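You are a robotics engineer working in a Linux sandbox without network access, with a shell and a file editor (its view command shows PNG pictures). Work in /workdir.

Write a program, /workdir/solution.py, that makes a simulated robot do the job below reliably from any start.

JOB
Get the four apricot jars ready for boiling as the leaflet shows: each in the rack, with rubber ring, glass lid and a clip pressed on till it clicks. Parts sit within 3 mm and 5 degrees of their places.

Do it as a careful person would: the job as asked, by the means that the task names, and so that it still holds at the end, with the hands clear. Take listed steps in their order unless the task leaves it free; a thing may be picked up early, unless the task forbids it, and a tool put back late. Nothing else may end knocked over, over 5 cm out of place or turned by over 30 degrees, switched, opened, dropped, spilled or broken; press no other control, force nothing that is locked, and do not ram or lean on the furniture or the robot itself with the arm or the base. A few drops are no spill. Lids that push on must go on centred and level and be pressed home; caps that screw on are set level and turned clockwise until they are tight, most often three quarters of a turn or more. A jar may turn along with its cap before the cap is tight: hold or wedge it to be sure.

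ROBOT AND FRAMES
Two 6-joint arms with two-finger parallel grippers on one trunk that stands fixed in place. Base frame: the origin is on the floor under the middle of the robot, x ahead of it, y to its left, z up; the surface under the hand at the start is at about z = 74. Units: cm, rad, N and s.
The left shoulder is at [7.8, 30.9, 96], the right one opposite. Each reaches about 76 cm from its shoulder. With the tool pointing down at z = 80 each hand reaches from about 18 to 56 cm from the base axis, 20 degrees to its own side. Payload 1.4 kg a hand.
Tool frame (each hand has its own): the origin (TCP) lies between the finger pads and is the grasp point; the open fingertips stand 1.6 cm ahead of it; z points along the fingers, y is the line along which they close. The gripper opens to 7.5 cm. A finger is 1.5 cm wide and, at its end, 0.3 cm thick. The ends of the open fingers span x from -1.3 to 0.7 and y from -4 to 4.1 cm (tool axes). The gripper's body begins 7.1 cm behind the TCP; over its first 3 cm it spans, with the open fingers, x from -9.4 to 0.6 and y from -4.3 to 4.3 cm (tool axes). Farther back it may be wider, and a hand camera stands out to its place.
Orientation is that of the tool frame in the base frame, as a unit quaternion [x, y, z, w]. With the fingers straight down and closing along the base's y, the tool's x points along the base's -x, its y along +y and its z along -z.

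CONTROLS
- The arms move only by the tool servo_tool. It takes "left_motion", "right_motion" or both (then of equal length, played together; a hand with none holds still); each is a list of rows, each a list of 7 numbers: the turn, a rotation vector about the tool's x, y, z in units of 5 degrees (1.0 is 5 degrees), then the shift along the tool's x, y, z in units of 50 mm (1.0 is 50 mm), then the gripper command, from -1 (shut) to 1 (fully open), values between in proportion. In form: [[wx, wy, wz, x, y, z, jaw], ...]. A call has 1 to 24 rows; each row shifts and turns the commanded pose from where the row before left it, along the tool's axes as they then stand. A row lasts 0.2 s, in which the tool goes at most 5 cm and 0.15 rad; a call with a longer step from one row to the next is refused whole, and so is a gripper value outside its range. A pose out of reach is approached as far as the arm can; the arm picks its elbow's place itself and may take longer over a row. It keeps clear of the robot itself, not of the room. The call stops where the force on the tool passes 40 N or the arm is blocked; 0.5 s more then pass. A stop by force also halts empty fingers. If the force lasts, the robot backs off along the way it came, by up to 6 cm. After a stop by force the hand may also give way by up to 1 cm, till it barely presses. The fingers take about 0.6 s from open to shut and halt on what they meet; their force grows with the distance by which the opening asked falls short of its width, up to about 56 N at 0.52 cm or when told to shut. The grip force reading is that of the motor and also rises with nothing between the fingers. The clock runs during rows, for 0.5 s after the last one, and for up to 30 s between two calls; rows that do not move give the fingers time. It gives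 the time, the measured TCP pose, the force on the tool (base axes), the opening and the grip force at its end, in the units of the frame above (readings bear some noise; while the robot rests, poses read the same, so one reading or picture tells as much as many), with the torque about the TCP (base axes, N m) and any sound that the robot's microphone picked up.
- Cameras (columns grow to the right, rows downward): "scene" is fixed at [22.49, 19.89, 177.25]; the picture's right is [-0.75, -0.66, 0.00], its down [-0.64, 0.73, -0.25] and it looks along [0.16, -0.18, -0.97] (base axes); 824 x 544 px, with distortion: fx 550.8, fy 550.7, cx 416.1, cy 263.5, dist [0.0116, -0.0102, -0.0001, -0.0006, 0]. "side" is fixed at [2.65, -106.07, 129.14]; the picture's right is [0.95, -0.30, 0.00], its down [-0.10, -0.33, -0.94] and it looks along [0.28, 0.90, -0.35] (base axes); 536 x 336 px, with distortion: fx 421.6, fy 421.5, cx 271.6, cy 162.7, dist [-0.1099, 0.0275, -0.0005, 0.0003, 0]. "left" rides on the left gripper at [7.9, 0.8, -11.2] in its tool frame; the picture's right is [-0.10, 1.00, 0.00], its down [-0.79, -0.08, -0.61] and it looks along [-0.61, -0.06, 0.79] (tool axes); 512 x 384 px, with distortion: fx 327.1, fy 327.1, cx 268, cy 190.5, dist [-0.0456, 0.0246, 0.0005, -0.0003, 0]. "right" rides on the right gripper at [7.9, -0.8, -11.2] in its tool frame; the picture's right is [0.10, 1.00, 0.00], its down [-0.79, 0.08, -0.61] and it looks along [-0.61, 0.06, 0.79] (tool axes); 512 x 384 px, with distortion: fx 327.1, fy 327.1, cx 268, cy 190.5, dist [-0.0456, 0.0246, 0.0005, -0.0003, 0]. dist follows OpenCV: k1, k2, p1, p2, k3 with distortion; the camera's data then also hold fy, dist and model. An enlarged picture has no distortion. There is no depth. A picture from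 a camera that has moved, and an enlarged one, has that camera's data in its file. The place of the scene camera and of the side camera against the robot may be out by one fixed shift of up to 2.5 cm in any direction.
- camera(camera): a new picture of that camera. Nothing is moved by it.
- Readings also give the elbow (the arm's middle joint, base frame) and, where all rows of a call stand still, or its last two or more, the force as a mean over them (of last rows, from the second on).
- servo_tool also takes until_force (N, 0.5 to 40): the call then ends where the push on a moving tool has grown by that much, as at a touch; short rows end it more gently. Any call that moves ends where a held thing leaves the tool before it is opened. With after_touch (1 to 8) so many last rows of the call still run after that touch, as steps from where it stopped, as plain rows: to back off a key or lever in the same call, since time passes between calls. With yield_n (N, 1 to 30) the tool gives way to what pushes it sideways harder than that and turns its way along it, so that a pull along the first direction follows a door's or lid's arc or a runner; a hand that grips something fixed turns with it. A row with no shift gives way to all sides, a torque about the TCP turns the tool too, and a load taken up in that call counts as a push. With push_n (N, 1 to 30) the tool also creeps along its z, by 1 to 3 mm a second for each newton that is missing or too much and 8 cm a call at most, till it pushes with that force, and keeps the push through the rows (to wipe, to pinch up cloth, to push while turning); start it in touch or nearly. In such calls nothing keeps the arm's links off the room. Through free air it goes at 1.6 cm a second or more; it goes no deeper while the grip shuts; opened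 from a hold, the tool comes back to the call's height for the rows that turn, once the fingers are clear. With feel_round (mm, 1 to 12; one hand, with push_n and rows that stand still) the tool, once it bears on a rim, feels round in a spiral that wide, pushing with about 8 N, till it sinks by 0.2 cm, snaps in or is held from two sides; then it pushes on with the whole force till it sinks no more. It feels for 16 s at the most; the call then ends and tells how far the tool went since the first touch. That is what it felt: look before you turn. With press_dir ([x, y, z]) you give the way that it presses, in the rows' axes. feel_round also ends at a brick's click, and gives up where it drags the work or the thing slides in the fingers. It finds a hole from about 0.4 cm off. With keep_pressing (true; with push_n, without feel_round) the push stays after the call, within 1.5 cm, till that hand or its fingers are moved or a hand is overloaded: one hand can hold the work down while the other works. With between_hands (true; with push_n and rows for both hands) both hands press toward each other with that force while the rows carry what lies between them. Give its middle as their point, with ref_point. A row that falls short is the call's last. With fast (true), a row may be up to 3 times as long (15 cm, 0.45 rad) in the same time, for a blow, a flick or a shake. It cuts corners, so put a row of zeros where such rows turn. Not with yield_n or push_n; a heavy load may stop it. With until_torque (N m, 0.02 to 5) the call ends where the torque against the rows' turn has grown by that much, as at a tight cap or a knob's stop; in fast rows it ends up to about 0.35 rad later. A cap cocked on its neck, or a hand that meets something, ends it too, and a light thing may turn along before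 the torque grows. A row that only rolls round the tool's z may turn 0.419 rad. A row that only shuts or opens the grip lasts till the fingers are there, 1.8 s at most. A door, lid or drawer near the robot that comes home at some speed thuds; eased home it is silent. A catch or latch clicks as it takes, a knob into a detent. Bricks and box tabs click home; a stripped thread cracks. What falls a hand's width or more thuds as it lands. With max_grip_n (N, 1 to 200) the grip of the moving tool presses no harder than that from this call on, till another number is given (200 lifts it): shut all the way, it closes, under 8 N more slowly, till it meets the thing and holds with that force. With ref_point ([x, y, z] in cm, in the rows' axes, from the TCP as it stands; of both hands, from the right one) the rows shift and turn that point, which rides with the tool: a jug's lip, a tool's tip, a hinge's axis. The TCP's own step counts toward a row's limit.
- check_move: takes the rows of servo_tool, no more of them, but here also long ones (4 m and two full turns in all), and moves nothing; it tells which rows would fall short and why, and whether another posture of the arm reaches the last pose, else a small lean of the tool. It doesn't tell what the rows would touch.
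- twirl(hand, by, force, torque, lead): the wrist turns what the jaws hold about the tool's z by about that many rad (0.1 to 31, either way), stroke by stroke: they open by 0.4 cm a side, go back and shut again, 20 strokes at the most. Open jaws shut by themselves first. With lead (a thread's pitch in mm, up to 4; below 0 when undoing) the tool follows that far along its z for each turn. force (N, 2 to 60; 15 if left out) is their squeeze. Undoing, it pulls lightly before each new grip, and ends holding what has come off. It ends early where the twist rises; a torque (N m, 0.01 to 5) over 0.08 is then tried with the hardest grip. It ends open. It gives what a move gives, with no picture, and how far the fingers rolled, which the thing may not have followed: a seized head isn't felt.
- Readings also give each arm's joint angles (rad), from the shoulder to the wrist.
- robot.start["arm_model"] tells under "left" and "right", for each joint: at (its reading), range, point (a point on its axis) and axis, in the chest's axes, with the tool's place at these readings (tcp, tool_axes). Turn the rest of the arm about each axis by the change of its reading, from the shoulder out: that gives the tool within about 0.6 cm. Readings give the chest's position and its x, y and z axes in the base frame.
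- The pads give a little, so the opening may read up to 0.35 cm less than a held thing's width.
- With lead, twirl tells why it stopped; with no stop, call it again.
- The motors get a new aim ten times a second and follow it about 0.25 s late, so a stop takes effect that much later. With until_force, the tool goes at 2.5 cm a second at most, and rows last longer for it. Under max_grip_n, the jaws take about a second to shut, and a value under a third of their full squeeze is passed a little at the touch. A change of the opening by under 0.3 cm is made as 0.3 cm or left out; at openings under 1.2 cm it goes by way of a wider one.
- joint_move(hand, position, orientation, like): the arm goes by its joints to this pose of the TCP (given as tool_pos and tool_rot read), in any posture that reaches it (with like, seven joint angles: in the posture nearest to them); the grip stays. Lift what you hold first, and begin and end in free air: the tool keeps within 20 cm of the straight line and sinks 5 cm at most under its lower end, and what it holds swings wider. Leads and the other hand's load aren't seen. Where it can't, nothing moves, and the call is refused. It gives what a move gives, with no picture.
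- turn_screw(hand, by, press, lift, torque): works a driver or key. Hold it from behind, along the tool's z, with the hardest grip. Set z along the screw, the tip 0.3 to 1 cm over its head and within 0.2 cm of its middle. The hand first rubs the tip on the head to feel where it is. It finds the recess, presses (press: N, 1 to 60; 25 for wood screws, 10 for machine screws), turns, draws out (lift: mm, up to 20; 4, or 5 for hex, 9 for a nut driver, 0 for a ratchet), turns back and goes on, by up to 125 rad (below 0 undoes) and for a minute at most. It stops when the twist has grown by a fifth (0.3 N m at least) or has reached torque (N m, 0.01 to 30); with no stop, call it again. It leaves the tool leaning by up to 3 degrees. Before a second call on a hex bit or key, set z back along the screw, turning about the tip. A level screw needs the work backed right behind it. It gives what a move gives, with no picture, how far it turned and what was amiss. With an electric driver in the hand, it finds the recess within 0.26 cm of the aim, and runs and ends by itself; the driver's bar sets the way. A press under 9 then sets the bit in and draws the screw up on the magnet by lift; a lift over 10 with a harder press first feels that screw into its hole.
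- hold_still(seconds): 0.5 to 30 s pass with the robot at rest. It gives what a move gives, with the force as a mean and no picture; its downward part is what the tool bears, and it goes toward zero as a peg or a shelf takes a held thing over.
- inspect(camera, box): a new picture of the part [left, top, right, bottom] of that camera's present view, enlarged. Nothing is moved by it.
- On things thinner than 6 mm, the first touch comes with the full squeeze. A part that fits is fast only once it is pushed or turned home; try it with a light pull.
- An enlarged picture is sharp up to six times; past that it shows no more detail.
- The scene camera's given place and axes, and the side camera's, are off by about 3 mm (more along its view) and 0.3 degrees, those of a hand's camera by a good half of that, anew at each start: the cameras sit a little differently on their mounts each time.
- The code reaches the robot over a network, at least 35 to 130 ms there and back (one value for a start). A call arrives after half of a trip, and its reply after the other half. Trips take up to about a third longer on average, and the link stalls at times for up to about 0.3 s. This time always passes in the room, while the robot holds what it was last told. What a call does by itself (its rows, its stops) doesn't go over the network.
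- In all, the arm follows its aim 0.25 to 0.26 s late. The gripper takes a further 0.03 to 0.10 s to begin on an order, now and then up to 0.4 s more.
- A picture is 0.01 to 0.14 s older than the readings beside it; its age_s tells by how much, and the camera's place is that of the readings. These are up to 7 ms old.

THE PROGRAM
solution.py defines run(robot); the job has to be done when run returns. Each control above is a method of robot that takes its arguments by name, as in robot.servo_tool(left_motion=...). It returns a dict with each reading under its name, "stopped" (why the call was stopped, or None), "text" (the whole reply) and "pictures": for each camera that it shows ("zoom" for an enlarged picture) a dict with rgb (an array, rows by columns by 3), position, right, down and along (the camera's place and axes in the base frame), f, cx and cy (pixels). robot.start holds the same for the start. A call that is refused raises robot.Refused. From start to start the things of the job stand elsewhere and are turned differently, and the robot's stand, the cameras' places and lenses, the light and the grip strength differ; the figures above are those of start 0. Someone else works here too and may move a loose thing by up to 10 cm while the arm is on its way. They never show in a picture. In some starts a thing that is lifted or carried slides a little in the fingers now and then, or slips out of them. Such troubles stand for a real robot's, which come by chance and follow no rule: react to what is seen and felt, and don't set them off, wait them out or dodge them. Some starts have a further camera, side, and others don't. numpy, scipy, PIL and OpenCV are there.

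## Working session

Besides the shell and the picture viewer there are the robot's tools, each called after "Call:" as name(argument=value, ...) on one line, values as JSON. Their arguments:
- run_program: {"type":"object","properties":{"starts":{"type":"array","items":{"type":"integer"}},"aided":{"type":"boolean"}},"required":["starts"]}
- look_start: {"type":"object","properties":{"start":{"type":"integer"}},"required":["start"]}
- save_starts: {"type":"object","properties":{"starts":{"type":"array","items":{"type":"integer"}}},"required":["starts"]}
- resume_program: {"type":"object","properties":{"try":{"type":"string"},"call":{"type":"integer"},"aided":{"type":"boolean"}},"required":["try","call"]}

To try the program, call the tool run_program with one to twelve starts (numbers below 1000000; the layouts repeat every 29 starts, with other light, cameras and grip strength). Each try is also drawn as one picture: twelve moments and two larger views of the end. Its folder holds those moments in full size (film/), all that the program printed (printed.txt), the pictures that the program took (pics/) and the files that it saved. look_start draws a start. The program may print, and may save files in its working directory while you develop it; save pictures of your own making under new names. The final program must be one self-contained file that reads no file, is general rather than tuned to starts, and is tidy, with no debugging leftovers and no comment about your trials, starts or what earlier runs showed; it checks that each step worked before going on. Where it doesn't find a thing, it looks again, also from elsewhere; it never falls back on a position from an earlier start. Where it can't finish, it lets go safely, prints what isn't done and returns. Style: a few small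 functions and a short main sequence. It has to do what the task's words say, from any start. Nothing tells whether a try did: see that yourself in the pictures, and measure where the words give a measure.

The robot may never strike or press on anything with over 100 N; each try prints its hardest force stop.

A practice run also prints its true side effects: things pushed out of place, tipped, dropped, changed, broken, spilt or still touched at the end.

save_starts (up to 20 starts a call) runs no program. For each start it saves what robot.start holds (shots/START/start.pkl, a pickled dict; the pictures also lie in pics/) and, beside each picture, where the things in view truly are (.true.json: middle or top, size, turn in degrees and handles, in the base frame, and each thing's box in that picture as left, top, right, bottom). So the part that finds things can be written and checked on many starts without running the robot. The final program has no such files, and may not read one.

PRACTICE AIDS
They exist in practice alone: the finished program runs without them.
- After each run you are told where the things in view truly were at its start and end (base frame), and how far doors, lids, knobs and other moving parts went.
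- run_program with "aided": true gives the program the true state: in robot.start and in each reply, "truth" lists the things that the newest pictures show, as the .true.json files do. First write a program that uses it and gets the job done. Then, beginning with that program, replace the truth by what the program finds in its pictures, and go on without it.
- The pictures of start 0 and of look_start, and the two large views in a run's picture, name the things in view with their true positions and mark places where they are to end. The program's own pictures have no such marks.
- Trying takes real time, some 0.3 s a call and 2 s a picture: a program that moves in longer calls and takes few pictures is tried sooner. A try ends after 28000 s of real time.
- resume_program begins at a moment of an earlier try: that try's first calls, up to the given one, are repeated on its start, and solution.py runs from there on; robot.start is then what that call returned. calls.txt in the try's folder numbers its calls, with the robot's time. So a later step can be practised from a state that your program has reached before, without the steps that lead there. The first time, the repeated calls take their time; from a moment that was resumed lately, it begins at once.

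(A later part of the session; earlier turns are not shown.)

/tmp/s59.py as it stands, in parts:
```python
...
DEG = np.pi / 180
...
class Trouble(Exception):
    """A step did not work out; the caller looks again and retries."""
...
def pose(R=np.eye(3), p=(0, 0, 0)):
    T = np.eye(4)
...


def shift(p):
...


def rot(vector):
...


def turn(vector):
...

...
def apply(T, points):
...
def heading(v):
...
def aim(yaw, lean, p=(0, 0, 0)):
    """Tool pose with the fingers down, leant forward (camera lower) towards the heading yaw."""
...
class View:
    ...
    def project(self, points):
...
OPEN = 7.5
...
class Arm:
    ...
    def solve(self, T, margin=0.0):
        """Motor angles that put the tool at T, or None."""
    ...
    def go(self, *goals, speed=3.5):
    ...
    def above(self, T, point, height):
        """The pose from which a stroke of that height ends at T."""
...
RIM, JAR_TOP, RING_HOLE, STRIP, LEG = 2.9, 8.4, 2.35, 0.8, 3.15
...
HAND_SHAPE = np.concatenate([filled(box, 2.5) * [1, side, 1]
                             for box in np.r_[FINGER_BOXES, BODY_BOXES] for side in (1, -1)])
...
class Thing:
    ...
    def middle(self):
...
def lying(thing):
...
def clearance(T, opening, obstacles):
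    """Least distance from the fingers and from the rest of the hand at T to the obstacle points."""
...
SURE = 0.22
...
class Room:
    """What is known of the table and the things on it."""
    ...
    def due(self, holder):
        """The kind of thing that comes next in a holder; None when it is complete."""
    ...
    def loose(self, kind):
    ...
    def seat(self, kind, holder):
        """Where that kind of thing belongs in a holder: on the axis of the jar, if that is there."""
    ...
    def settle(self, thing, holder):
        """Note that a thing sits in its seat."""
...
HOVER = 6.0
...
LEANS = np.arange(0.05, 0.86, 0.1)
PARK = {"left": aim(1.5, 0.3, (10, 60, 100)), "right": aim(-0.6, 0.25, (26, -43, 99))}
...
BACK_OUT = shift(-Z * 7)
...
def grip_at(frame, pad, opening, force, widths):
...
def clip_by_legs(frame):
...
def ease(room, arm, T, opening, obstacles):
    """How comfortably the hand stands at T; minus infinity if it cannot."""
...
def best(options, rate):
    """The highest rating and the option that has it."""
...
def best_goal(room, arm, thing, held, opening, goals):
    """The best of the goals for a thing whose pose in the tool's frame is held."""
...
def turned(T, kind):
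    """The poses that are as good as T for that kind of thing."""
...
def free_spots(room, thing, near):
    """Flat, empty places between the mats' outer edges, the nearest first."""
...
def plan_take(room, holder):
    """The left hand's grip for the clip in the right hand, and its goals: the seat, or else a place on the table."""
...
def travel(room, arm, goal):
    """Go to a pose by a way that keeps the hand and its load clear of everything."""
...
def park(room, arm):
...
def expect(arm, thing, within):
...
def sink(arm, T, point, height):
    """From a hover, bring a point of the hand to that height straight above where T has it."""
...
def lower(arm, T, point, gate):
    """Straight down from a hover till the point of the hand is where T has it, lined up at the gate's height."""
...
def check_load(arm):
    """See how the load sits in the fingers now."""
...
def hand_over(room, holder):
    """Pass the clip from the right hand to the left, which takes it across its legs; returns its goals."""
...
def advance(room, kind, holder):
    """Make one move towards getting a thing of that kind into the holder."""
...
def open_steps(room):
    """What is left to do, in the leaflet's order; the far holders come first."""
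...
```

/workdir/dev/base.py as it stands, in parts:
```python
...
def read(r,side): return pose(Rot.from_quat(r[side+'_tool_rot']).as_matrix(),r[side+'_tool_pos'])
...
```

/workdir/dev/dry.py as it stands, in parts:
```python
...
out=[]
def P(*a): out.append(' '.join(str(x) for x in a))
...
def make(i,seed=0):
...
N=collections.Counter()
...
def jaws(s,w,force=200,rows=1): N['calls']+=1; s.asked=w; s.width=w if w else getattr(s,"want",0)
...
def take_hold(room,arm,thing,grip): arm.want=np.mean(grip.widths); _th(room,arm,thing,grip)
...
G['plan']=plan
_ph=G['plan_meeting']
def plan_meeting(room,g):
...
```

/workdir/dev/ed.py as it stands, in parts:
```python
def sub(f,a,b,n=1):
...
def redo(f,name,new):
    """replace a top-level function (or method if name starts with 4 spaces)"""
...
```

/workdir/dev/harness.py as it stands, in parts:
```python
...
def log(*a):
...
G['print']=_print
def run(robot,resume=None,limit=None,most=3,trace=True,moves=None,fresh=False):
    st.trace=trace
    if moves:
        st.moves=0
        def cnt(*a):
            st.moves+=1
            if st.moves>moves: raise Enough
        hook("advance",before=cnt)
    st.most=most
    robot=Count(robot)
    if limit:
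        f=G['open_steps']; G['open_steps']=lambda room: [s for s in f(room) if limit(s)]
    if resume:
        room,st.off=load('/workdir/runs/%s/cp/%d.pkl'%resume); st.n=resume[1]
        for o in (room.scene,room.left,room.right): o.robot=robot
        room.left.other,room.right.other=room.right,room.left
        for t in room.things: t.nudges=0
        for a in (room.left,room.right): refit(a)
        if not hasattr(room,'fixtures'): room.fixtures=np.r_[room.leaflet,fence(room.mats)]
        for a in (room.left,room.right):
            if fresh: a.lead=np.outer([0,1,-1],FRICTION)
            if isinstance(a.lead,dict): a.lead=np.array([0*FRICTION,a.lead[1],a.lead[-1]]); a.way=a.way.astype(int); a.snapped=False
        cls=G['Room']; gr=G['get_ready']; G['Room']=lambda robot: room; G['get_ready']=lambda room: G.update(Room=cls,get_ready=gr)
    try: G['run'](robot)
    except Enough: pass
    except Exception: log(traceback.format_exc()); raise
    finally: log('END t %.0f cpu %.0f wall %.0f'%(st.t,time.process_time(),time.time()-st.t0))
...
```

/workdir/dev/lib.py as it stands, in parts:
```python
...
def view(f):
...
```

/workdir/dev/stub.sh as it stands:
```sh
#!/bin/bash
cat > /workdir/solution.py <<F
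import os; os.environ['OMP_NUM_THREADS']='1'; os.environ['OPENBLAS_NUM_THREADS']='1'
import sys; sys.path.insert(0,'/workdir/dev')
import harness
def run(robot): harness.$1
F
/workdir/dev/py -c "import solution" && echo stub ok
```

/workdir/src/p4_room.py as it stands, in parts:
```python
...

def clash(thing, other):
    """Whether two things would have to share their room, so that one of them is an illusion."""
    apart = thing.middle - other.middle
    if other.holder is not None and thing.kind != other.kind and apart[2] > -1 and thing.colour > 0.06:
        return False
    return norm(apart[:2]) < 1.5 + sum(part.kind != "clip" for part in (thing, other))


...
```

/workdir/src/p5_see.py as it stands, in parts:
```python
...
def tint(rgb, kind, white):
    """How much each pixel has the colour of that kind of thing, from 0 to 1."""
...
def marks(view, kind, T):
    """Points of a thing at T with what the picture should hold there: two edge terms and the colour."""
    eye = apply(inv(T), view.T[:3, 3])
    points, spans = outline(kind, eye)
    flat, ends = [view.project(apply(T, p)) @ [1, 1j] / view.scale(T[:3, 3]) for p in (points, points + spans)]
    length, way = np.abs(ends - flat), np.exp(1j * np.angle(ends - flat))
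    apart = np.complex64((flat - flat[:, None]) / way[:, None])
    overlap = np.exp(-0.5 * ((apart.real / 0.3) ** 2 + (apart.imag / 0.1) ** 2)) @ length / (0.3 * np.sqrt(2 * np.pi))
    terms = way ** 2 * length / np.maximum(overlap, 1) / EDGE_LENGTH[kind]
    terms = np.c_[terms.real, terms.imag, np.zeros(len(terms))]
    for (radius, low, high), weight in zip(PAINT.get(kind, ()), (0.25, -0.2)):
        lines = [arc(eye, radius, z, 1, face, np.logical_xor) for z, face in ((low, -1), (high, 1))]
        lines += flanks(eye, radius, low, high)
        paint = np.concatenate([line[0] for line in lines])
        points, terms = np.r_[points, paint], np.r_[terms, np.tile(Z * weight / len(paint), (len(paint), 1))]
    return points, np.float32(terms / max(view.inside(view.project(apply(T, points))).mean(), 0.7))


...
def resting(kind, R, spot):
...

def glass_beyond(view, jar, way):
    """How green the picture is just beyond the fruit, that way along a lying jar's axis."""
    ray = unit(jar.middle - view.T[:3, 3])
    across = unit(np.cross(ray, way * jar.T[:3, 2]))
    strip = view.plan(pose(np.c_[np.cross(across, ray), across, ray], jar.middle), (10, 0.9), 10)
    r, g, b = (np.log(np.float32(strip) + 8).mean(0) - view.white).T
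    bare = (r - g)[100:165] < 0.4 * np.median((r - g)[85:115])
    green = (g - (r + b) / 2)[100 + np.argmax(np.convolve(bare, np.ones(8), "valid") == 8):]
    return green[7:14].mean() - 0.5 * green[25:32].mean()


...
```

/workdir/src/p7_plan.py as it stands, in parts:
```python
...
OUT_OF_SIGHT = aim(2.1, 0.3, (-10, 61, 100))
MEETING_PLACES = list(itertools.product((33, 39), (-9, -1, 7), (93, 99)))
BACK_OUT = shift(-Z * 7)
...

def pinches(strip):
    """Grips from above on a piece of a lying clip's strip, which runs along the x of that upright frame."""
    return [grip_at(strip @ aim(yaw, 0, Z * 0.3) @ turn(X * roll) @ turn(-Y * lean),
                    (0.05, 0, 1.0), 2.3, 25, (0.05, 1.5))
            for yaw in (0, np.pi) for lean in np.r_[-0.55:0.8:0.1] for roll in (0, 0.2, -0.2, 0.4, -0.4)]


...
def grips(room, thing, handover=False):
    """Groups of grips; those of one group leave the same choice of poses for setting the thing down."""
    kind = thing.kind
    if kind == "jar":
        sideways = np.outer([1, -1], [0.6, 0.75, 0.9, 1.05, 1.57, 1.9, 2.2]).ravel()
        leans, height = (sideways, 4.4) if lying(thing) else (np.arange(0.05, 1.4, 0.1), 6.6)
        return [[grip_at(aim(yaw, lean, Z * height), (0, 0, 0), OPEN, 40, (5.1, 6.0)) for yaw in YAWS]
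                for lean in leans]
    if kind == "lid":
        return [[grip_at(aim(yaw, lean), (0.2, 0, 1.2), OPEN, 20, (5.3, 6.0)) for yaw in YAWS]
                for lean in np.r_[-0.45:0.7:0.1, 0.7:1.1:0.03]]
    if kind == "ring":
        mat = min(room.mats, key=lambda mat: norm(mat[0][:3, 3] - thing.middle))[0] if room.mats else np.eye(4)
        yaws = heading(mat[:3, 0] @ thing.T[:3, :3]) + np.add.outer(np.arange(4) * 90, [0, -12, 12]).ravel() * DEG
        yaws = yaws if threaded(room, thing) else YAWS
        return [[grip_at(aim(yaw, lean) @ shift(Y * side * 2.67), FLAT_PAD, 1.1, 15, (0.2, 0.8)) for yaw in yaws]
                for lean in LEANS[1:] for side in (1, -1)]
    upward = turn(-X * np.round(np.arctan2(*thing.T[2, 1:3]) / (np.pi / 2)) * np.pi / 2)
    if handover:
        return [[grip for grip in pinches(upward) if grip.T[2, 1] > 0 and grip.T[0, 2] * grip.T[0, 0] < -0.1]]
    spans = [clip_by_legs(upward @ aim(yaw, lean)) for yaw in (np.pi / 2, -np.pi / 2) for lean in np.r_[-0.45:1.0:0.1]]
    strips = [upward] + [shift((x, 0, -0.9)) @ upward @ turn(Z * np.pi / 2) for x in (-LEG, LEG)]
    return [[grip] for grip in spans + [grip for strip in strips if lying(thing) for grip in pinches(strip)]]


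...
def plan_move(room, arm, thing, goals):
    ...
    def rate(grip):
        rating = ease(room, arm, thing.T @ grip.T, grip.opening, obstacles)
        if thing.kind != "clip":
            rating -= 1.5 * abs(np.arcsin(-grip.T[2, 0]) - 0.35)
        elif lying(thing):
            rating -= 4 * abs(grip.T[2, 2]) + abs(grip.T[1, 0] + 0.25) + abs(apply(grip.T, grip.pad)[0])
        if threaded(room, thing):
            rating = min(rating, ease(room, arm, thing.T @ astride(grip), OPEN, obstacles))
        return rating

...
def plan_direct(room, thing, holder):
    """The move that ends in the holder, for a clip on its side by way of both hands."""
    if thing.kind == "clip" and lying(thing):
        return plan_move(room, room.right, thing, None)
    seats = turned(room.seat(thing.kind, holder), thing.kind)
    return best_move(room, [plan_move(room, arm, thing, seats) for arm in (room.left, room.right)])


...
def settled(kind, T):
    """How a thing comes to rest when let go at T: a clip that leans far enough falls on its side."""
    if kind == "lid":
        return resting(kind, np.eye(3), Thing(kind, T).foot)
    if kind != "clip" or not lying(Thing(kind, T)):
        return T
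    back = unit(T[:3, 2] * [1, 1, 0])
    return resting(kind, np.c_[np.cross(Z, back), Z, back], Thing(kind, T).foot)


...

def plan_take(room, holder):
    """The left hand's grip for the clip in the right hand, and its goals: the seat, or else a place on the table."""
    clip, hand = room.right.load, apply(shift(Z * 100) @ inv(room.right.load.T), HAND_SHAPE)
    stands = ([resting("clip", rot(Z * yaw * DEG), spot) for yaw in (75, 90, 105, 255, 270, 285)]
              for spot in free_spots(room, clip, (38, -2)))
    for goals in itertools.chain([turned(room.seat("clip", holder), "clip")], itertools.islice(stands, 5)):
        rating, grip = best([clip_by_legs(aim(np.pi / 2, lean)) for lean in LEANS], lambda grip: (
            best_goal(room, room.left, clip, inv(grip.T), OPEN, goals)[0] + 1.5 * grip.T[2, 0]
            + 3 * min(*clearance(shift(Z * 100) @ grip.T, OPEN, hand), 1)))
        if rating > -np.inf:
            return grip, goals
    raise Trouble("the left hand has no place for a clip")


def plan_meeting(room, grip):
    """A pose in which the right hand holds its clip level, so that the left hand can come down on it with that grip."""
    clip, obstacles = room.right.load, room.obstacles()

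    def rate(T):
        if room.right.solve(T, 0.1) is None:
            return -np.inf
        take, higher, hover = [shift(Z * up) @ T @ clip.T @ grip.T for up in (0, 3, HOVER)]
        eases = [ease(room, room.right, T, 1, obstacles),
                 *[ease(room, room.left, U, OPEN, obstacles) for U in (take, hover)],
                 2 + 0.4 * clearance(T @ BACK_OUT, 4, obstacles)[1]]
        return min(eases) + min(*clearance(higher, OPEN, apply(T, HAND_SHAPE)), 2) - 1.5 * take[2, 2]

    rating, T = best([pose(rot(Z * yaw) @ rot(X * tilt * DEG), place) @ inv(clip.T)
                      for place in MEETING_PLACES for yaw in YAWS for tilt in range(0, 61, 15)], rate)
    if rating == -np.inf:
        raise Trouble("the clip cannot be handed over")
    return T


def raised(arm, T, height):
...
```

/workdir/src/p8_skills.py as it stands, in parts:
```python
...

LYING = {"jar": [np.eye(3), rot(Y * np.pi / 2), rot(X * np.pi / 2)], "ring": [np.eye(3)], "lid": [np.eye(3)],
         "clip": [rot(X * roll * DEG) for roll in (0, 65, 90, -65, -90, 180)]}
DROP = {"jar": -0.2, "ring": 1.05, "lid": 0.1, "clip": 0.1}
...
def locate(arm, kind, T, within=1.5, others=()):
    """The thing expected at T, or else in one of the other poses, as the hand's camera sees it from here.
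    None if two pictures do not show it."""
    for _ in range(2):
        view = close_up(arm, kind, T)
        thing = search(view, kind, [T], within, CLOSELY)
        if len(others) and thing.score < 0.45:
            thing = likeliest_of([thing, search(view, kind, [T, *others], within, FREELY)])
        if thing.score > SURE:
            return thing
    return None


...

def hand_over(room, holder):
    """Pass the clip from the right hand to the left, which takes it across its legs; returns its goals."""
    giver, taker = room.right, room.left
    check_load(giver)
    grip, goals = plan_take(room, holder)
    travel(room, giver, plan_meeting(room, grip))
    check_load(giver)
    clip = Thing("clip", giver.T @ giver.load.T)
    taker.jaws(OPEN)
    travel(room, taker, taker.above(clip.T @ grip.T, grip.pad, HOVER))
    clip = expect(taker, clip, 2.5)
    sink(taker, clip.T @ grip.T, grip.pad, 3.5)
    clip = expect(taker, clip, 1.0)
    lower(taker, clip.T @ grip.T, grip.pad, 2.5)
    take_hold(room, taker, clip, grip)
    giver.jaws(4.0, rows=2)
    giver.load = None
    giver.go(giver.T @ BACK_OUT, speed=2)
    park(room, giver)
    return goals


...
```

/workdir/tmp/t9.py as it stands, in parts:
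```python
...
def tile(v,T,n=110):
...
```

```bash
cd /workdir && cat > tmp/e.py <<'E'
from ed import *
sub('p4','''def clash(thing, other):''','''def overturned(thing):
    """Whether it takes both hands to turn a thing the right way up: a clip on its side or a lid upside down."""
    return lying(thing) if thing.kind == "clip" else thing.kind == "lid" and thing.tilt > 90 * DEG


def clash(thing, other):''')
sub('p5','np.tile(Z * weight / len(paint), (len(paint), 1))]','np.tile(Z * weight / max(len(paint), 1), (len(paint), 1))]')
sub('p5','''def glass_beyond(view, jar, way):''','''def rides_high(view, lid):
    """Whether a wide band of the ring shows under a level lid, as it does when the lid lies upside down on the neck."""
    near = heading(apply(inv(lid.T), view.T[:3, 3]))
    wall = [[rot(Z * (near + side)) @ (RIM, 0, -z) for side in np.r_[-0.9:1:0.1]] for z in np.r_[0.6:2.6:0.04]]
    pixels = np.float32(view.project(apply(lid.T, wall)))
    red = cv2.remap(tint(view.rgb, "ring", view.white), pixels, None, cv2.INTER_LINEAR)
    return lid.tilt < 5 * DEG and np.median(red.sum(0)) * 0.04 > 0.45


def glass_beyond(view, jar, way):''')
sub('p7','''def pinches(strip):''','''def lid_by_rim(frame):
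    return grip_at(frame, (0.2, 0, 1.2), OPEN, 20, (5.3, 6.0))


def pinches(strip):''')
sub('p7','''        return [[grip_at(aim(yaw, lean), (0.2, 0, 1.2), OPEN, 20, (5.3, 6.0)) for yaw in YAWS]''',
'''        return [[lid_by_rim(turn(X * np.pi * overturned(thing)) @ aim(yaw, lean)) for yaw in YAWS]''')
sub('p7','''abs(np.arcsin(-grip.T[2, 0]) - 0.35)''','''abs(np.arcsin(grip.T[2, 0]) * (1 if overturned(thing) else -1) - 0.35)''')
sub('p7','''    """The move that ends in the holder, for a clip on its side by way of both hands."""
    if thing.kind == "clip" and lying(thing):''','''    """The move that ends in the holder, for an overturned thing by way of both hands."""
    if overturned(thing):''')
sub('p7','''        return resting(kind, np.eye(3), Thing(kind, T).foot)''','''        return resting(kind, rot(X * np.pi * overturned(Thing(kind, T))), Thing(kind, T).foot)''')
redo('p7','plan_take','''def plan_take(room, holder):
    """The left hand's grip for the right hand's load, and its goals: the seat, or else a place on the table."""
    load, hand = room.right.load, apply(shift(Z * 100) @ inv(room.right.load.T), HAND_SHAPE)
    stands = ([T for yaw in (75, 90, 105) for T in turned(resting(load.kind, rot(Z * yaw * DEG), spot), load.kind)]
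              for spot in free_spots(room, load, (38, -2)))
    if load.kind == "clip":
        options = [clip_by_legs(aim(np.pi / 2, lean)) for lean in LEANS]
    else:
        options = [lid_by_rim(aim(heading(way * load.T[1, :3]), lean)) for lean in LEANS for way in (1, -1)]
    for goals in itertools.chain([turned(room.seat(load.kind, holder), load.kind)], itertools.islice(stands, 5)):
        rating, grip = best(options, lambda grip: (
            best_goal(room, room.left, load, inv(grip.T), OPEN, goals)[0] + 1.5 * grip.T[2, 0]
            + 3 * min(*clearance(shift(Z * 100) @ grip.T, OPEN, hand), 1)))
        if rating > -np.inf:
            return grip, goals
    raise Trouble("the left hand has no place for a %s" % load.kind)
''')
redo('p7','plan_meeting','''def plan_meeting(room, grip):
    """A pose in which the right hand holds its load out, so that the left hand can come down on it with that grip."""
    load, obstacles = room.right.load, room.obstacles()
    tilts = range(0, -61, -15) if load.kind == "clip" else range(45, 106, 15)

    def rate(T):
        if room.right.solve(T, 0.1) is None:
            return -np.inf
        take, higher, hover = [shift(Z * up) @ T @ load.T @ grip.T for up in (0, 3, HOVER)]
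        eases = [ease(room, room.right, T, 1, obstacles),
                 *[ease(room, room.left, U, OPEN, obstacles) for U in (take, hover)],
                 2 + 0.4 * clearance(T @ BACK_OUT, 4, obstacles)[1]]
        return min(eases) + min(*clearance(higher, OPEN, apply(T, HAND_SHAPE)), 2) - 1.5 * take[2, 2]

    rating, T = best([pose(rot(Z * yaw) @ rot(grip.T[:3, 1] * tilt * DEG), place) @ inv(load.T)
                      for place in MEETING_PLACES for yaw in YAWS for tilt in tilts], rate)
    if rating == -np.inf:
        raise Trouble("the %s cannot be handed over" % load.kind)
    return T
''')
sub('p8','''LYING = {"jar": [np.eye(3), rot(Y * np.pi / 2), rot(X * np.pi / 2)], "ring": [np.eye(3)], "lid": [np.eye(3)],
         "clip": [rot(X * roll * DEG) for roll in (0, 65, 90, -65, -90, 180)]}''','''LYING = {"jar": [np.eye(3), rot(Y * np.pi / 2), rot(X * np.pi / 2)], "ring": [np.eye(3)],
         "lid": [np.eye(3), rot(X * np.pi)], "clip": [rot(X * roll * DEG) for roll in (0, 65, 90, -65, -90, 180)]}''')
sub('p8','''        if thing.score > SURE:
            return thing''','''        if kind == "lid" and rides_high(view, thing):
            thing.T = thing.T @ turn(X * np.pi)
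        if thing.score > SURE:
            return thing''')
redo('p8','hand_over','''def hand_over(room, holder):
    """Pass the load from the right hand to the left, which takes it the right way up; returns its goals."""
    giver, taker = room.right, room.left
    check_load(giver)
    grip, goals = plan_take(room, holder)
    travel(room, giver, plan_meeting(room, grip))
    check_load(giver)
    thing = Thing(giver.load.kind, giver.T @ giver.load.T)
    taker.jaws(OPEN)
    travel(room, taker, taker.above(thing.T @ grip.T, grip.pad, HOVER))
    thing = expect(taker, thing, 2.5)
    sink(taker, thing.T @ grip.T, grip.pad, 3.5)
    thing = expect(taker, thing, 1.0)
    lower(taker, thing.T @ grip.T, grip.pad, 2.5)
    take_hold(room, taker, thing, grip)
    giver.jaws(max(giver.grip.opening, 4.0), rows=2)
    giver.load = None
    giver.go(giver.T @ BACK_OUT, speed=2)
    park(room, giver)
    return goals
''')
E
dev/py tmp/e.py && cat dev/dry.py && ls runs/05[45]*/cp | head -120
```

```text
# ideal-arm dry run of the whole job
import lib, builtins
from lib import *
G=lib.__dict__
out=[]
def P(*a): out.append(' '.join(str(x) for x in a))
def lean_of(T): return 'yaw %.0f lean %.0f'%(wrap(heading(T[:3,1])-np.pi/2)/DEG,np.arccos(-T[2,2])/DEG)
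class Rob: pass
def make(i,seed=0):
    rng=np.random.default_rng(100*seed+i)
    rb=Rob(); rb.start=load(f'shots/{i}/start.pkl'); r=Room(rb); T=truth(i)
    f='/workdir/tmp/fix%d.pkl'%i
    rk=[t for t in T if 'rack' in t['name']][0]; r.rack=pose(rot(Z*rk['yaw']*DEG),(*rk['centre'][:2],PLATE))
    if not os.path.exists(f):
        w=View(rb.start['pictures']['scene']); jr=[t for t in json.load(open(f'shots/{i}/pics/000_scene.true.json'))['things'] if t['name'].split()[-1] in ('ring','lid')]
        fit_=least_squares(lambda x:(View(w.picture,shift(x)@w.given).project(np.array([t['centre'] for t in jr]))-np.array([np.reshape(t['box'],(2,2)).mean(0) for t in jr])).ravel(),np.zeros(3))
        w.T=shift(fit_.x)@w.given; w.white=white_of(w,r.rack)
        pickle.dump((find_mats(w),find_leaflet(w,r.rack)),open(f,'wb'))
    r.mats,r.leaflet=load(f)
    fix={6:(65.5,2,-2),14:(63.7,-9,-5),23:(59.7,0,-2),24:(57.7,1,0)}.get(i)
    if fix: r.leaflet=apply(pose(rot(Z*fix[2]*DEG),(fix[0],r.rack[1,3]+fix[1],TABLE)),[(0.45*z,y,z) for z in np.arange(0,30,1.8) for y in np.arange(-22,23,1.8)])
    r.fixtures=np.r_[r.leaflet,fence(r.mats)]
    for t in T:
        k=t['name'].split()[-1]
        if k=='rack': continue
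        R=rot(Z*t['yaw']*DEG)
        if k=='clip': R=rot(Z*np.pi*rng.integers(2))@R@rot(X*t['tilt']*DEG)
        elif t['tilt']>45: R=R@rot(X*t['tilt']*DEG*rng.choice([-1,1]))
        elif t['tilt']>3:
            c=np.array(t['centre']); m=min(r.mats,key=lambda m:norm(m[0][:3,3]-c)); q=(c-m[0][:3,3])@m[0][:3,:2]; ax=np.argmax(np.abs(q)-m[1]); o=m[0][:3,ax]*np.sign(q[ax]); R=rot(np.cross(Z,o)*t['tilt']*DEG)
        r.things.append(Thing(k,resting(k,R,np.r_[t['centre'][:2],t['foot_top_z'][0]]),1.0))
    while r.missing('clip'):
        c=r.loose('clip')[0].middle+np.r_[rng.uniform(-5,25),rng.uniform(-10,10),0]; c[2]=r.floor(c)
        th=Thing('clip',resting('clip',rot(Z*rng.uniform(0,7))@rot(X*np.pi/2),c),1.0)
        if cKDTree(r.obstacles()).query(th.points)[0].min()>3 and c[0]<60 and c[1]>-38 and np.ptp(r.floor(th.points))==0: r.things.append(th)
    if os.environ.get('FAR'):
        k,x=os.environ['FAR'].split(); th=max(r.loose(k),key=lambda t:t.middle[0]); th.T=shift(X*(float(x)-th.middle[0]))@th.T
        th.T=resting(k,np.eye(3),np.r_[th.middle[:2],r.floor(th.middle)])
    r.pegs=[t.points for t in r.loose('ring')]
    for a in (r.left,r.right): a.u=a.solve(PARK[a.side]); a.unsure=False
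    return r
N=collections.Counter()
def follow(s,path,**k):
    N['rows']+=len(path); N['calls']+=1+len(path)//24
    if len(path): s.u=np.array(path[-1])
    return False
def jaws(s,w,force=200,rows=1): N['calls']+=1; s.asked=w; s.width=w if w else getattr(s,"want",0)
Arm.follow=follow; Arm.jaws=jaws; Arm.resync=lambda s: None; Arm.send=lambda s,*a,**k: False
_th=G['take_hold']
def take_hold(room,arm,thing,grip): arm.want=np.mean(grip.widths); _th(room,arm,thing,grip)
G['take_hold']=take_hold
def locate(arm,kind,T,*a,**k):
    N['calls']+=1; v=View(arm.wide.picture,arm.T@arm.mount); s=v.inside(v.project(Thing(kind,T).points)).mean()
    if s<0.7 and kind!='jar' or s<0.3: P('   poor view',sys._getframe(1).f_code.co_name,kind,'%.2f'%s)
    return Thing(kind,T,1.0)
G['locate']=locate; G['check_load']=lambda arm: N.update(['calls']); G['press']=lambda arm: setattr(arm,'snapped',True)
G['sight_rack']=lambda room,arm,*a,**k: (arm.T@arm.mount,None); Room.survey=lambda s: None
_pl=G['plan']
def plan(room,k,h):
    m=_pl(room,k,h); N['moves']+=1
    if V and m: P(k,h,m.arm.side,m.thing.middle.round(0),'t%.0f'%(m.thing.tilt/DEG),lean_of(m.thing.T@m.grip.T),'r%.1f'%m.rating,*(() if m.goal is None else ('to',m.goal[:3,3].round(0),lean_of(m.goal@m.grip.T))))
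    return m
G['plan']=plan
_ph=G['plan_meeting']
def plan_meeting(room,g):
    T=_ph(room,g)
    if V: P('    HO',T[:3,3].round(0),lean_of(T),'take',lean_of(T@room.right.load.T@g.T),'%.2f'%np.arccos(-g.T[2,2]))
    return T
G['plan_meeting']=plan_meeting
V=os.environ.get('V')
def job(i,seed=0):
    N.clear(); r=make(i,seed); t0=time.time()
    while open_steps(r) and N['moves']<40:
        k,h=open_steps(r)[0]; n=len(open_steps(r))
        try: advance(r,k,h)
        except Trouble as e:
            import traceback; tb=[f.name for f in traceback.extract_tb(sys.exc_info()[2])][2:]
            P('  !',k,h,e,'/'.join(tb),[t.middle.round(0) for t in r.loose(k)] if 'taken' in str(e) else '')
            for o in (r.scene,r.left,r.right): o.robot=None
            pickle.dump(r,open('/workdir/tmp/fail%d_%s.pkl'%(i,k),'wb'))
            th=r.left.load or r.right.load
            if th: r.things.append(th)
            else: th=r.loose(k)[0]
            r.settle(th,h)
            for a in (r.left,r.right): a.u=a.solve(PARK[a.side]); a.load=None
    builtins.print('--',i,dict(N),'%.0fs'%(time.time()-t0),*['\n'+o for o in out],flush=True); out.clear()
if __name__=='__main__':
    for i in [int(a) for a in sys.argv[1:]]: job(i,int(os.environ.get('SEED',0)))
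runs/054_start110/cp:
114.pkl
139.pkl
163.pkl
197.pkl
213.pkl
251.pkl
265.pkl
297.pkl
336.pkl
360.pkl
393.pkl
416.pkl
450.pkl
501.pkl
541.pkl
605.pkl
66.pkl
664.pkl
673.pkl
678.pkl
692.pkl
706.pkl
720.pkl
734.pkl
748.pkl
762.pkl
776.pkl
790.pkl
804.pkl
88.pkl

runs/054_start111/cp:
105.pkl
1050.pkl
1066.pkl
1081.pkl
1186.pkl
1190.pkl
1241.pkl
1267.pkl
133.pkl
158.pkl
178.pkl
214.pkl
251.pkl
290.pkl
329.pkl
364.pkl
398.pkl
433.pkl
472.pkl
507.pkl
544.pkl
582.pkl
608.pkl
632.pkl
669.pkl
704.pkl
709.pkl
76.pkl
768.pkl
798.pkl
863.pkl
889.pkl
955.pkl
973.pkl

runs/054_start44/cp:
126.pkl
153.pkl
196.pkl
223.pkl
256.pkl
279.pkl
319.pkl
362.pkl
396.pkl
410.pkl
446.pkl
449.pkl
562.pkl
578.pkl
610.pkl
639.pkl
65.pkl
668.pkl
695.pkl
724.pkl
779.pkl
844.pkl
888.pkl
963.pkl
97.pkl
989.pkl

runs/054_start61/cp:
100.pkl
128.pkl
154.pkl
180.pkl
224.pkl
268.pkl
298.pkl
334.pkl
366.pkl
391.pkl
418.pkl
434.pkl
438.pkl
453.pkl
489.pkl
517.pkl
578.pkl
605.pkl
67.pkl
676.pkl
703.pkl
764.pkl
792.pkl
```

```bash
cd /workdir && cat > dev/dryflip.py <<'E'
from dry import *
import dry
def job(i):
    N.clear(); r=make(i); t0=time.time()
    for k,h in open_steps(r):
        if k in('jar','ring'): r.settle(r.loose(k)[0],h)
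    for k,h in [s for s in open_steps(r) if s[0]=='lid']:
        th=r.loose('lid')[0]; th.T=shift(Z*0.6)@r.seat('lid',h)@turn(X*np.pi); r.touched.add(h); n=0
        while r.due(h)=='lid':
            n+=1
            try:
                if n>5: raise Trouble('endless')
                advance(r,k,h)
            except Trouble as e:
                import traceback; tb=[f.name for f in traceback.extract_tb(sys.exc_info()[2])][2:]
                P('  !',k,h,e,'/'.join(tb))
                th=r.left.load or r.right.load
                if th: r.things.append(th)
                else: th=min(r.loose(k),key=lambda t:t.T[2,2])
                r.settle(th,h)
                for a in (r.left,r.right): a.u=a.solve(PARK[a.side]); a.load=None
        if any(overturned(t) for t in r.loose('lid')): P('  left flipped',h)
    builtins.print('--',i,dict(N),'%.0fs'%(time.time()-t0),*['\n'+o for o in out],flush=True); out.clear()
for i in sys.argv[1:]: job(int(i))
E
V=1 dev/py dev/dryflip.py 0 17 & dev/py dev/dryflip.py 1 2 3 4 5 > tmp/o.txt; wait; cat tmp/o.txt
```

```text
-- 0 {'moves': 4, 'calls': 73, 'rows': 339} 5s 
lid 3 right [50.  4. 84.] t180 yaw 41 lean 26 r4.7 
    HO [32.  6. 99.] yaw 165 lean 90 take yaw 75 lean 76 0.25 
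lid 1 right [50. 14. 84.] t180 yaw 41 lean 40 r4.3 
  ! lid 1 the lid cannot be handed over hand_over/plan_meeting/plan_meeting 
lid 2 right [40.  5. 84.] t180 yaw 41 lean 20 r4.9 
  ! lid 2 the lid cannot be handed over hand_over/plan_meeting/plan_meeting 
lid 0 right [40. 15. 84.] t180 yaw 56 lean 26 r4.7 
  ! lid 0 the lid cannot be handed over hand_over/plan_meeting/plan_meeting
-- 17 {'moves': 4, 'calls': 98, 'rows': 557} 6s 
lid 3 right [57. -1. 84.] t180 yaw 30 lean 32 r4.6 
    HO [33.  6. 99.] yaw 165 lean 90 take yaw 75 lean 58 0.55 
lid 1 right [57.  9. 84.] t180 yaw 15 lean 45 r4.0 
  ! lid 1 the lid cannot be handed over hand_over/plan_meeting/plan_meeting 
lid 2 right [47. -1. 84.] t180 yaw 30 lean 20 r4.9 
    HO [33.  6. 99.] yaw -15 lean 90 take yaw 75 lean 76 0.25 
lid 0 right [47.  9. 84.] t180 yaw 45 lean 26 r4.7 
  ! lid 0 the lid cannot be handed over hand_over/plan_meeting/plan_meeting
-- 1 {'moves': 5, 'calls': 70, 'rows': 274} 7s 
  ! lid 3 the lid cannot be handed over hand_over/plan_meeting/plan_meeting 
  left flipped 1 
  ! lid 2 the lid cannot be handed over hand_over/plan_meeting/plan_meeting 
  left flipped 2 
  ! lid 0 the lid cannot be handed over hand_over/plan_meeting/plan_meeting
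-- 2 {'moves': 4, 'calls': 73, 'rows': 356} 5s 
  ! lid 1 the lid cannot be handed over hand_over/plan_meeting/plan_meeting 
  ! lid 2 the lid cannot be handed over hand_over/plan_meeting/plan_meeting 
  ! lid 0 the lid cannot be handed over hand_over/plan_meeting/plan_meeting
-- 3 {'moves': 4, 'calls': 96, 'rows': 521} 6s 
  ! lid 3 the lid cannot be handed over hand_over/plan_meeting/plan_meeting 
  ! lid 1 the lid cannot be handed over hand_over/plan_meeting/plan_meeting
-- 4 {'moves': 4, 'calls': 48, 'rows': 179} 3s 
  ! lid 2 the lid cannot be handed over hand_over/plan_meeting/plan_meeting 
  ! lid 3 the lid cannot be handed over hand_over/plan_meeting/plan_meeting 
  ! lid 0 the lid cannot be handed over hand_over/plan_meeting/plan_meeting 
  ! lid 1 the lid cannot be handed over hand_over/plan_meeting/plan_meeting
-- 5 {'moves': 4, 'calls': 73, 'rows': 358} 5s 
  ! lid 3 the lid cannot be handed over hand_over/plan_meeting/plan_meeting 
  ! lid 0 the lid cannot be handed over hand_over/plan_meeting/plan_meeting 
  ! lid 1 the lid cannot be handed over hand_over/plan_meeting/plan_meeting
```

```bash
cd /workdir && cat > tmp/u3.py <<'E'
from dry import *
r=make(0)
for k,h in open_steps(r):
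    if k in('jar','ring'): r.settle(r.loose(k)[0],h)
obstacles=r.obstacles()
for gl in (-0.25,0.05,0.35,0.65):
  g=lid_by_rim(turn(X*np.pi)@aim(0,gl)); L=inv(g.T)
  for way in (1,-1):
    for tl in (0.05,0.25,0.55):
      grip=lid_by_rim(aim(heading(way*L[1,:3]),tl)); res={}
      for tilt in range(-105,106,15):
        b=(-np.inf,None)
        for place in itertools.product((33,39),(-9,-1,7,15),(93,99,105)):
          for yaw in YAWS:
            T=pose(rot(Z*yaw)@rot(grip.T[:3,1]*tilt*DEG),place)@inv(L)
            if r.right.solve(T,0.1) is None: continue
            take,higher,hover=[shift(Z*up)@T@L@grip.T for up in (0,3,HOVER)]
            if r.left.solve(take,0.05) is None or r.left.solve(hover,0.05) is None: continue
            e=min(ease(r,r.right,T,1,obstacles),*[ease(r,r.left,U,OPEN,obstacles) for U in (take,hover)])
            if e>b[0]: b=(e,place)
        if b[1]: res[tilt]='%.1f%s'%(b[0],b[1])
      print(gl,way,tl,res)
E
dev/py tmp/u3.py
```

```text
-0.25 1 0.05 {-90: '3.4(33, 7, 105)'}
-0.25 1 0.25 {90: '3.4(33, 7, 99)'}
-0.25 1 0.55 {90: '3.6(33, 15, 99)', 105: '3.7(39, 15, 93)'}
-0.25 -1 0.05 {-90: '4.3(33, 7, 105)'}
-0.25 -1 0.25 {90: '3.4(33, 15, 93)'}
-0.25 -1 0.55 {90: '3.7(39, 7, 93)', 105: '3.7(33, 15, 93)'}
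0.05 1 0.05 {-90: '4.0(33, -9, 105)'}
0.05 1 0.25 {90: '3.5(39, 15, 93)'}
0.05 1 0.55 {90: '3.6(33, 15, 99)', 105: '3.7(33, 15, 93)'}
0.05 -1 0.05 {-90: '4.0(33, -1, 105)'}
0.05 -1 0.25 {90: '3.6(33, 15, 93)'}
0.05 -1 0.55 {90: '4.1(39, 15, 93)', 105: '3.7(33, 15, 93)'}
0.35 1 0.05 {-90: '4.3(33, -1, 105)'}
0.35 1 0.25 {90: '3.4(33, 7, 99)'}
0.35 1 0.55 {90: '3.6(33, 15, 99)', 105: '3.6(33, 7, 93)'}
0.35 -1 0.05 {-90: '3.3(33, 7, 105)'}
0.35 -1 0.25 {90: '3.5(39, 15, 93)'}
0.35 -1 0.55 {90: '3.8(39, 15, 93)', 105: '3.7(33, 15, 93)'}
0.65 1 0.05 {-90: '4.4(39, 7, 105)', -75: '3.6(39, 15, 105)'}
0.65 1 0.25 {-90: '3.7(33, -1, 105)', -75: '3.4(39, 15, 105)'}
0.65 1 0.55 {}
0.65 -1 0.05 {}
0.65 -1 0.25 {75: '3.1(39, 15, 105)', 90: '3.5(39, 15, 93)'}
0.65 -1 0.55 {75: '3.2(39, 15, 105)', 90: '3.6(33, 15, 99)', 105: '3.7(33, 15, 93)'}
```

```bash
cd /workdir && cat > tmp/e.py <<'E'
from ed import *
sub('p7','''MEETING_PLACES = list(itertools.product((33, 39), (-9, -1, 7), (93, 99)))''','''# Where the hands may meet: x, y, z, and the thing's tilt (degrees) about the line along which the left hand shuts.
MEETINGS = {"clip": ((33, 39), (-9, -1, 7), (93, 99), (0, -15, -30, -45, -60)),
            "lid": ((33, 39), (7, 11, 15), (93, 99), (82, 90, 98))}''')
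sub('p7','''    tilts = range(0, -61, -15) if load.kind == "clip" else range(45, 106, 15)
''','')
sub('p7','''                      for place in MEETING_PLACES for yaw in YAWS for tilt in tilts], rate)''','''                      for *place, tilt in itertools.product(*MEETINGS[load.kind]) for yaw in YAWS], rate)''')
sub('p7','''for lean in LEANS for way in (1, -1)]''','''for lean in LEANS[2:] for way in (1, -1)]''')
E
dev/py tmp/e.py; V=1 dev/py dev/dryflip.py 0 17 & dev/py dev/dryflip.py $(seq 1 12) > tmp/o.txt; wait; cat tmp/o.txt
```

```text
-- 0 {'moves': 4, 'calls': 124, 'rows': 716} 7s 
lid 3 right [50.  4. 84.] t180 yaw 41 lean 26 r4.7 
    HO [39. 14. 93.] yaw -180 lean 90 take yaw 90 lean 76 0.25 
lid 1 right [50. 14. 84.] t180 yaw 41 lean 40 r4.3 
  ! lid 1 the lid cannot be handed over hand_over/plan_meeting/plan_meeting 
lid 2 right [40.  5. 84.] t180 yaw 41 lean 20 r4.9 
    HO [33.  6. 99.] yaw -15 lean 90 take yaw 75 lean 76 0.25 
lid 0 right [40. 15. 84.] t180 yaw 56 lean 26 r4.7 
    HO [33.  6. 99.] yaw 165 lean 90 take yaw 75 lean 76 0.25
-- 17 {'moves': 4, 'calls': 123, 'rows': 728} 7s 
lid 3 right [57. -1. 84.] t180 yaw 30 lean 32 r4.6 
    HO [33.  6. 99.] yaw 165 lean 90 take yaw 75 lean 58 0.55 
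lid 1 right [57.  9. 84.] t180 yaw 15 lean 45 r4.0 
  ! lid 1 the lid cannot be handed over hand_over/plan_meeting/plan_meeting 
lid 2 right [47. -1. 84.] t180 yaw 30 lean 20 r4.9 
    HO [33.  6. 99.] yaw -15 lean 90 take yaw 75 lean 76 0.25 
lid 0 right [47.  9. 84.] t180 yaw 45 lean 26 r4.7 
    HO [33.  6. 99.] yaw 165 lean 90 take yaw 75 lean 76 0.25
-- 1 {'moves': 5, 'calls': 97, 'rows': 453} 8s 
  ! lid 3 the lid cannot be handed over hand_over/plan_meeting/plan_meeting 
  left flipped 1 
  left flipped 2 
  ! lid 0 the lid cannot be handed over hand_over/plan_meeting/plan_meeting
-- 2 {'moves': 4, 'calls': 153, 'rows': 911} 8s
-- 3 {'moves': 4, 'calls': 125, 'rows': 744} 6s 
   poor view true_seat ring 0.64 
  ! lid 1 the lid cannot be handed over hand_over/plan_meeting/plan_meeting
-- 4 {'moves': 4, 'calls': 75, 'rows': 376} 5s 
  ! lid 2 the lid cannot be handed over hand_over/plan_meeting/plan_meeting 
  ! lid 3 the lid cannot be handed over hand_over/plan_meeting/plan_meeting 
  ! lid 1 the lid cannot be handed over hand_over/plan_meeting/plan_meeting
-- 5 {'moves': 4, 'calls': 125, 'rows': 724} 8s 
  ! lid 3 the lid cannot be handed over hand_over/plan_meeting/plan_meeting
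-- 6 {'moves': 4, 'calls': 98, 'rows': 539} 5s 
  ! lid 3 the lid cannot be handed over hand_over/plan_meeting/plan_meeting 
  ! lid 1 the lid cannot be handed over hand_over/plan_meeting/plan_meeting
-- 7 {'moves': 5, 'calls': 99, 'rows': 455} 8s 
  ! lid 3 the lid cannot be handed over hand_over/plan_meeting/plan_meeting 
  left flipped 1 
  left flipped 2 
  ! lid 0 the lid cannot be handed over hand_over/plan_meeting/plan_meeting
-- 8 {'moves': 4, 'calls': 74, 'rows': 363} 5s 
  ! lid 3 the lid cannot be handed over hand_over/plan_meeting/plan_meeting 
  ! lid 1 the lid cannot be handed over hand_over/plan_meeting/plan_meeting 
  ! lid 0 the lid cannot be handed over hand_over/plan_meeting/plan_meeting
-- 9 {'moves': 5, 'calls': 98, 'rows': 477} 7s 
  ! lid 3 the lid cannot be handed over hand_over/plan_meeting/plan_meeting 
  left flipped 1 
  left flipped 2 
  ! lid 0 the lid cannot be handed over hand_over/plan_meeting/plan_meeting
-- 10 {'moves': 4, 'calls': 100, 'rows': 583} 6s 
   poor view true_seat ring 0.64 
  ! lid 1 the lid cannot be handed over hand_over/plan_meeting/plan_meeting 
  ! lid 0 the lid cannot be handed over hand_over/plan_meeting/plan_meeting
-- 11 {'moves': 4, 'calls': 70, 'rows': 281} 3s 
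  ! lid 3 the right hand cannot reach [35.9  3.4 93.9] hand_over/go/path 
  ! lid 1 the lid cannot be handed over hand_over/plan_meeting/plan_meeting 
  ! lid 2 the right hand cannot reach [36.4  7.3 97.9] hand_over/go/path 
  ! lid 0 the lid cannot be handed over hand_over/plan_meeting/plan_meeting
-- 12 {'moves': 4, 'calls': 124, 'rows': 750} 7s 
  ! lid 1 the lid cannot be handed over hand_over/plan_meeting/plan_meeting
```

```bash
cd /workdir && cat > tmp/e.py <<'E'
from ed import *
sub('p7','''                for lean in np.r_[-0.45:0.7:0.1, 0.7:1.1:0.03]]''','''                for lean in (LEANS[:5] if handover else np.r_[-0.45:0.7:0.1, 0.7:1.1:0.03])]''')
sub('p7','''        if room.right.solve(T, 0.1) is None:
            return -np.inf
        take,''','''        if room.right.solve(T, 0.1) is None or room.right.solve(T @ BACK_OUT, -0.03) is None:
            return -np.inf
        take,''')
E
dev/py tmp/e.py; dev/py dev/dryflip.py $(seq 13 28) 0 > tmp/o2.txt & dev/py dev/dryflip.py $(seq 1 12) > tmp/o.txt; wait; cat tmp/o.txt tmp/o2.txt | grep -v "left flipped"
```

```text
-- 1 {'moves': 7, 'calls': 165, 'rows': 827} 12s 
-- 2 {'moves': 5, 'calls': 154, 'rows': 925} 10s 
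-- 3 {'moves': 6, 'calls': 170, 'rows': 986} 10s 
-- 4 {'moves': 7, 'calls': 166, 'rows': 832} 13s 
-- 5 {'moves': 5, 'calls': 153, 'rows': 917} 10s 
-- 6 {'moves': 7, 'calls': 167, 'rows': 860} 11s 
   poor view true_seat ring 0.64 
-- 7 {'moves': 7, 'calls': 165, 'rows': 849} 11s 
-- 8 {'moves': 7, 'calls': 184, 'rows': 1023} 13s 
-- 9 {'moves': 6, 'calls': 137, 'rows': 705} 8s 
  ! lid 3 the lid cannot be set down as it is held set_down/carry 
-- 10 {'moves': 7, 'calls': 186, 'rows': 1054} 11s 
   poor view true_seat ring 0.64 
-- 11 {'moves': 6, 'calls': 141, 'rows': 739} 9s 
  ! lid 1 the lid cannot be set down as it is held set_down/carry 
-- 12 {'moves': 6, 'calls': 151, 'rows': 817} 9s 
   poor view true_seat ring 0.64 
-- 13 {'moves': 5, 'calls': 154, 'rows': 939} 10s 
-- 14 {'moves': 7, 'calls': 163, 'rows': 807} 13s 
-- 15 {'moves': 6, 'calls': 156, 'rows': 818} 10s 
-- 16 {'moves': 5, 'calls': 156, 'rows': 954} 10s 
-- 17 {'moves': 6, 'calls': 150, 'rows': 799} 10s 
   poor view true_seat ring 0.70 
-- 18 {'moves': 6, 'calls': 171, 'rows': 1005} 10s 
-- 19 {'moves': 8, 'calls': 184, 'rows': 851} 12s 
-- 20 {'moves': 7, 'calls': 173, 'rows': 962} 11s 
-- 21 {'moves': 8, 'calls': 176, 'rows': 793} 14s 
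-- 22 {'moves': 5, 'calls': 153, 'rows': 912} 8s 
-- 23 {'moves': 7, 'calls': 172, 'rows': 986} 12s 
-- 24 {'moves': 6, 'calls': 170, 'rows': 1019} 10s 
-- 25 {'moves': 7, 'calls': 171, 'rows': 962} 11s 
   poor view true_seat ring 0.68 
-- 26 {'moves': 7, 'calls': 165, 'rows': 817} 12s 
-- 27 {'moves': 5, 'calls': 154, 'rows': 957} 8s 
-- 28 {'moves': 5, 'calls': 153, 'rows': 917} 9s 
-- 0 {'moves': 5, 'calls': 153, 'rows': 895} 9s 
```

```bash
cd /workdir && for s in 110 111 114 119; do echo $s; grep -n "PLAN lid" runs/055_start$s/log.txt | head -4 | cut -c1-170; done; dev/py - <<'E'
import re
s=open('/workdir/dev/harness.py').read()
s=s.replace("def run(robot,resume=None,limit=None,most=3,trace=True,moves=None,fresh=False):","def run(robot,resume=None,limit=None,most=3,trace=True,moves=None,fresh=False,tweak=None):")
s=s.replace("        if not hasattr(room,'fixtures')","        if not hasattr(room,'failures'): room.failures=collections.deque(maxlen=6)\n        if tweak: tweak(room)\n        if not hasattr(room,'fixtures')")
s+='''
def fake_flip(room):
    lids=room.loose('lid'); th=min(lids,key=lambda t:norm(t.middle[:2]-(42,-5))); th.T=th.T@turn(X*np.pi); log('FAKE FLIP',th.middle)
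    for t in lids: t.spare=t is not th
    loose=Room.loose
    Room.loose=lambda s,k: [t for t in loose(s,k) if not getattr(t,'spare',0)] or loose(s,k)
def auto_resume(robot,table,**k):
    n=int(os.getcwd().split('start')[-1].split('_')[0]); run(robot,resume=table[n],**k)
'''
open('/workdir/dev/harness.py','w').write(s)
E
```

```text
110
312: 332 PLAN lid 0 left [31.5  2.8 76.1] tilt 2 yaw -47 lean 18 r9.8 to [45.1 15.8 83.3] yaw -15 lean 20 t 469 cpu 35
341: 358 PLAN lid 2 left [53.9  3.  75.4] tilt 1 yaw -18 lean 19 r9.5 to [45.1 25.8 83.3] yaw -0 lean 20 t 504 cpu 38
379: 393 PLAN lid 1 left [39.2  3.  76.1] tilt 2 yaw -45 lean 7 r9.5 to [35.1 15.8 83.3] yaw -30 lean 9 t 548 cpu 42
407: 418 PLAN lid 3 left [23.7  2.6 76.2] tilt 1 yaw -43 lean 15 r8.6 to [35.1 25.8 83.3] yaw -15 lean 14 t 580 cpu 44
111
315: 337 PLAN lid 2 left [38.8 -6.4 75.5] tilt 1 yaw -49 lean 21 r9.7 to [45.7  7.9 83.3] yaw -23 lean 20 t 478 cpu 41
341: 360 PLAN lid 3 left [31.  -6.4 75.5] tilt 1 yaw -57 lean 21 r9.7 to [47.1 17.8 83.3] yaw -8 lean 20 t 511 cpu 44
373: 389 PLAN lid 0 left [52.5 -8.  75.4] tilt 9 yaw -29 lean 30 r9.2 to [35.8  9.2 83.3] yaw -38 lean 37 t 548 cpu 47
406: 419 PLAN lid 1 left [23.  -4.1 76.1] tilt 1 yaw -58 lean 10 r8.5 to [37.2 19.1 83.3] yaw -23 lean 9 t 591 cpu 50
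114
799: 916 PLAN lid 0 left [32.4 -5.2 75.5] tilt 1 yaw -41 lean 20 r9.7 to [44.3  8.2 83.3] yaw -34 lean 20 t 1186 cpu 249
827: 954 PLAN lid 0 left [32.6 -5.5 75.5] tilt 2 yaw -43 lean 20 r9.7 to [44.3  8.2 83.3] yaw -19 lean 20 t 1252 cpu 257
862: 987 PLAN lid 2 left [40.2 -5.2 75.5] tilt 1 yaw 4 lean 20 r9.5 to [45.1 18.2 83.3] yaw -19 lean 20 t 1300 cpu 260
885:1017 PLAN lid 2 left [39.8 -5.  75.5] tilt 1 yaw 0 lean 14 r9.6 to [45.1 18.2 83.3] yaw -19 lean 14 t 1345 cpu 267
119
349: 373 PLAN lid 0 left [ 45.2 -18.5  75.5] tilt 0 yaw -48 lean 37 r9.2 to [59.8 -1.7 83.3] yaw -30 lean 37 t 538 cpu 34
380: 401 PLAN lid 0 left [59.6 -1.4 83.6] tilt 1 yaw -42 lean 38 r9.4 to [59.8 -1.7 83.3] yaw -30 lean 37 t 575 cpu 36
383: 404 PLAN lid 2 left [ 35.3 -12.4  75.3] tilt 13 yaw -64 lean 38 r9.4 to [59.9  8.3 83.3] yaw -30 lean 26 t 578 cpu 37
415: 433 PLAN lid 1 right [ 54.7 -14.8  76.1] tilt 1 yaw 44 lean 21 r9.6 to [49.8 -1.6 83.3] yaw 30 lean 20 t 615 cpu 39
```

```bash
cd /workdir && ls runs/055_start110/cp | tr '\n' ' '; dev/stub.sh 'run(robot,resume=("055_start110",332),most=4,moves=5,tweak=harness.fake_flip)'
```

```text
118.pkl 139.pkl 163.pkl 205.pkl 217.pkl 251.pkl 266.pkl 297.pkl 332.pkl 358.pkl 393.pkl 418.pkl 448.pkl 534.pkl 594.pkl 651.pkl 66.pkl 678.pkl 88.pkl stub ok
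```

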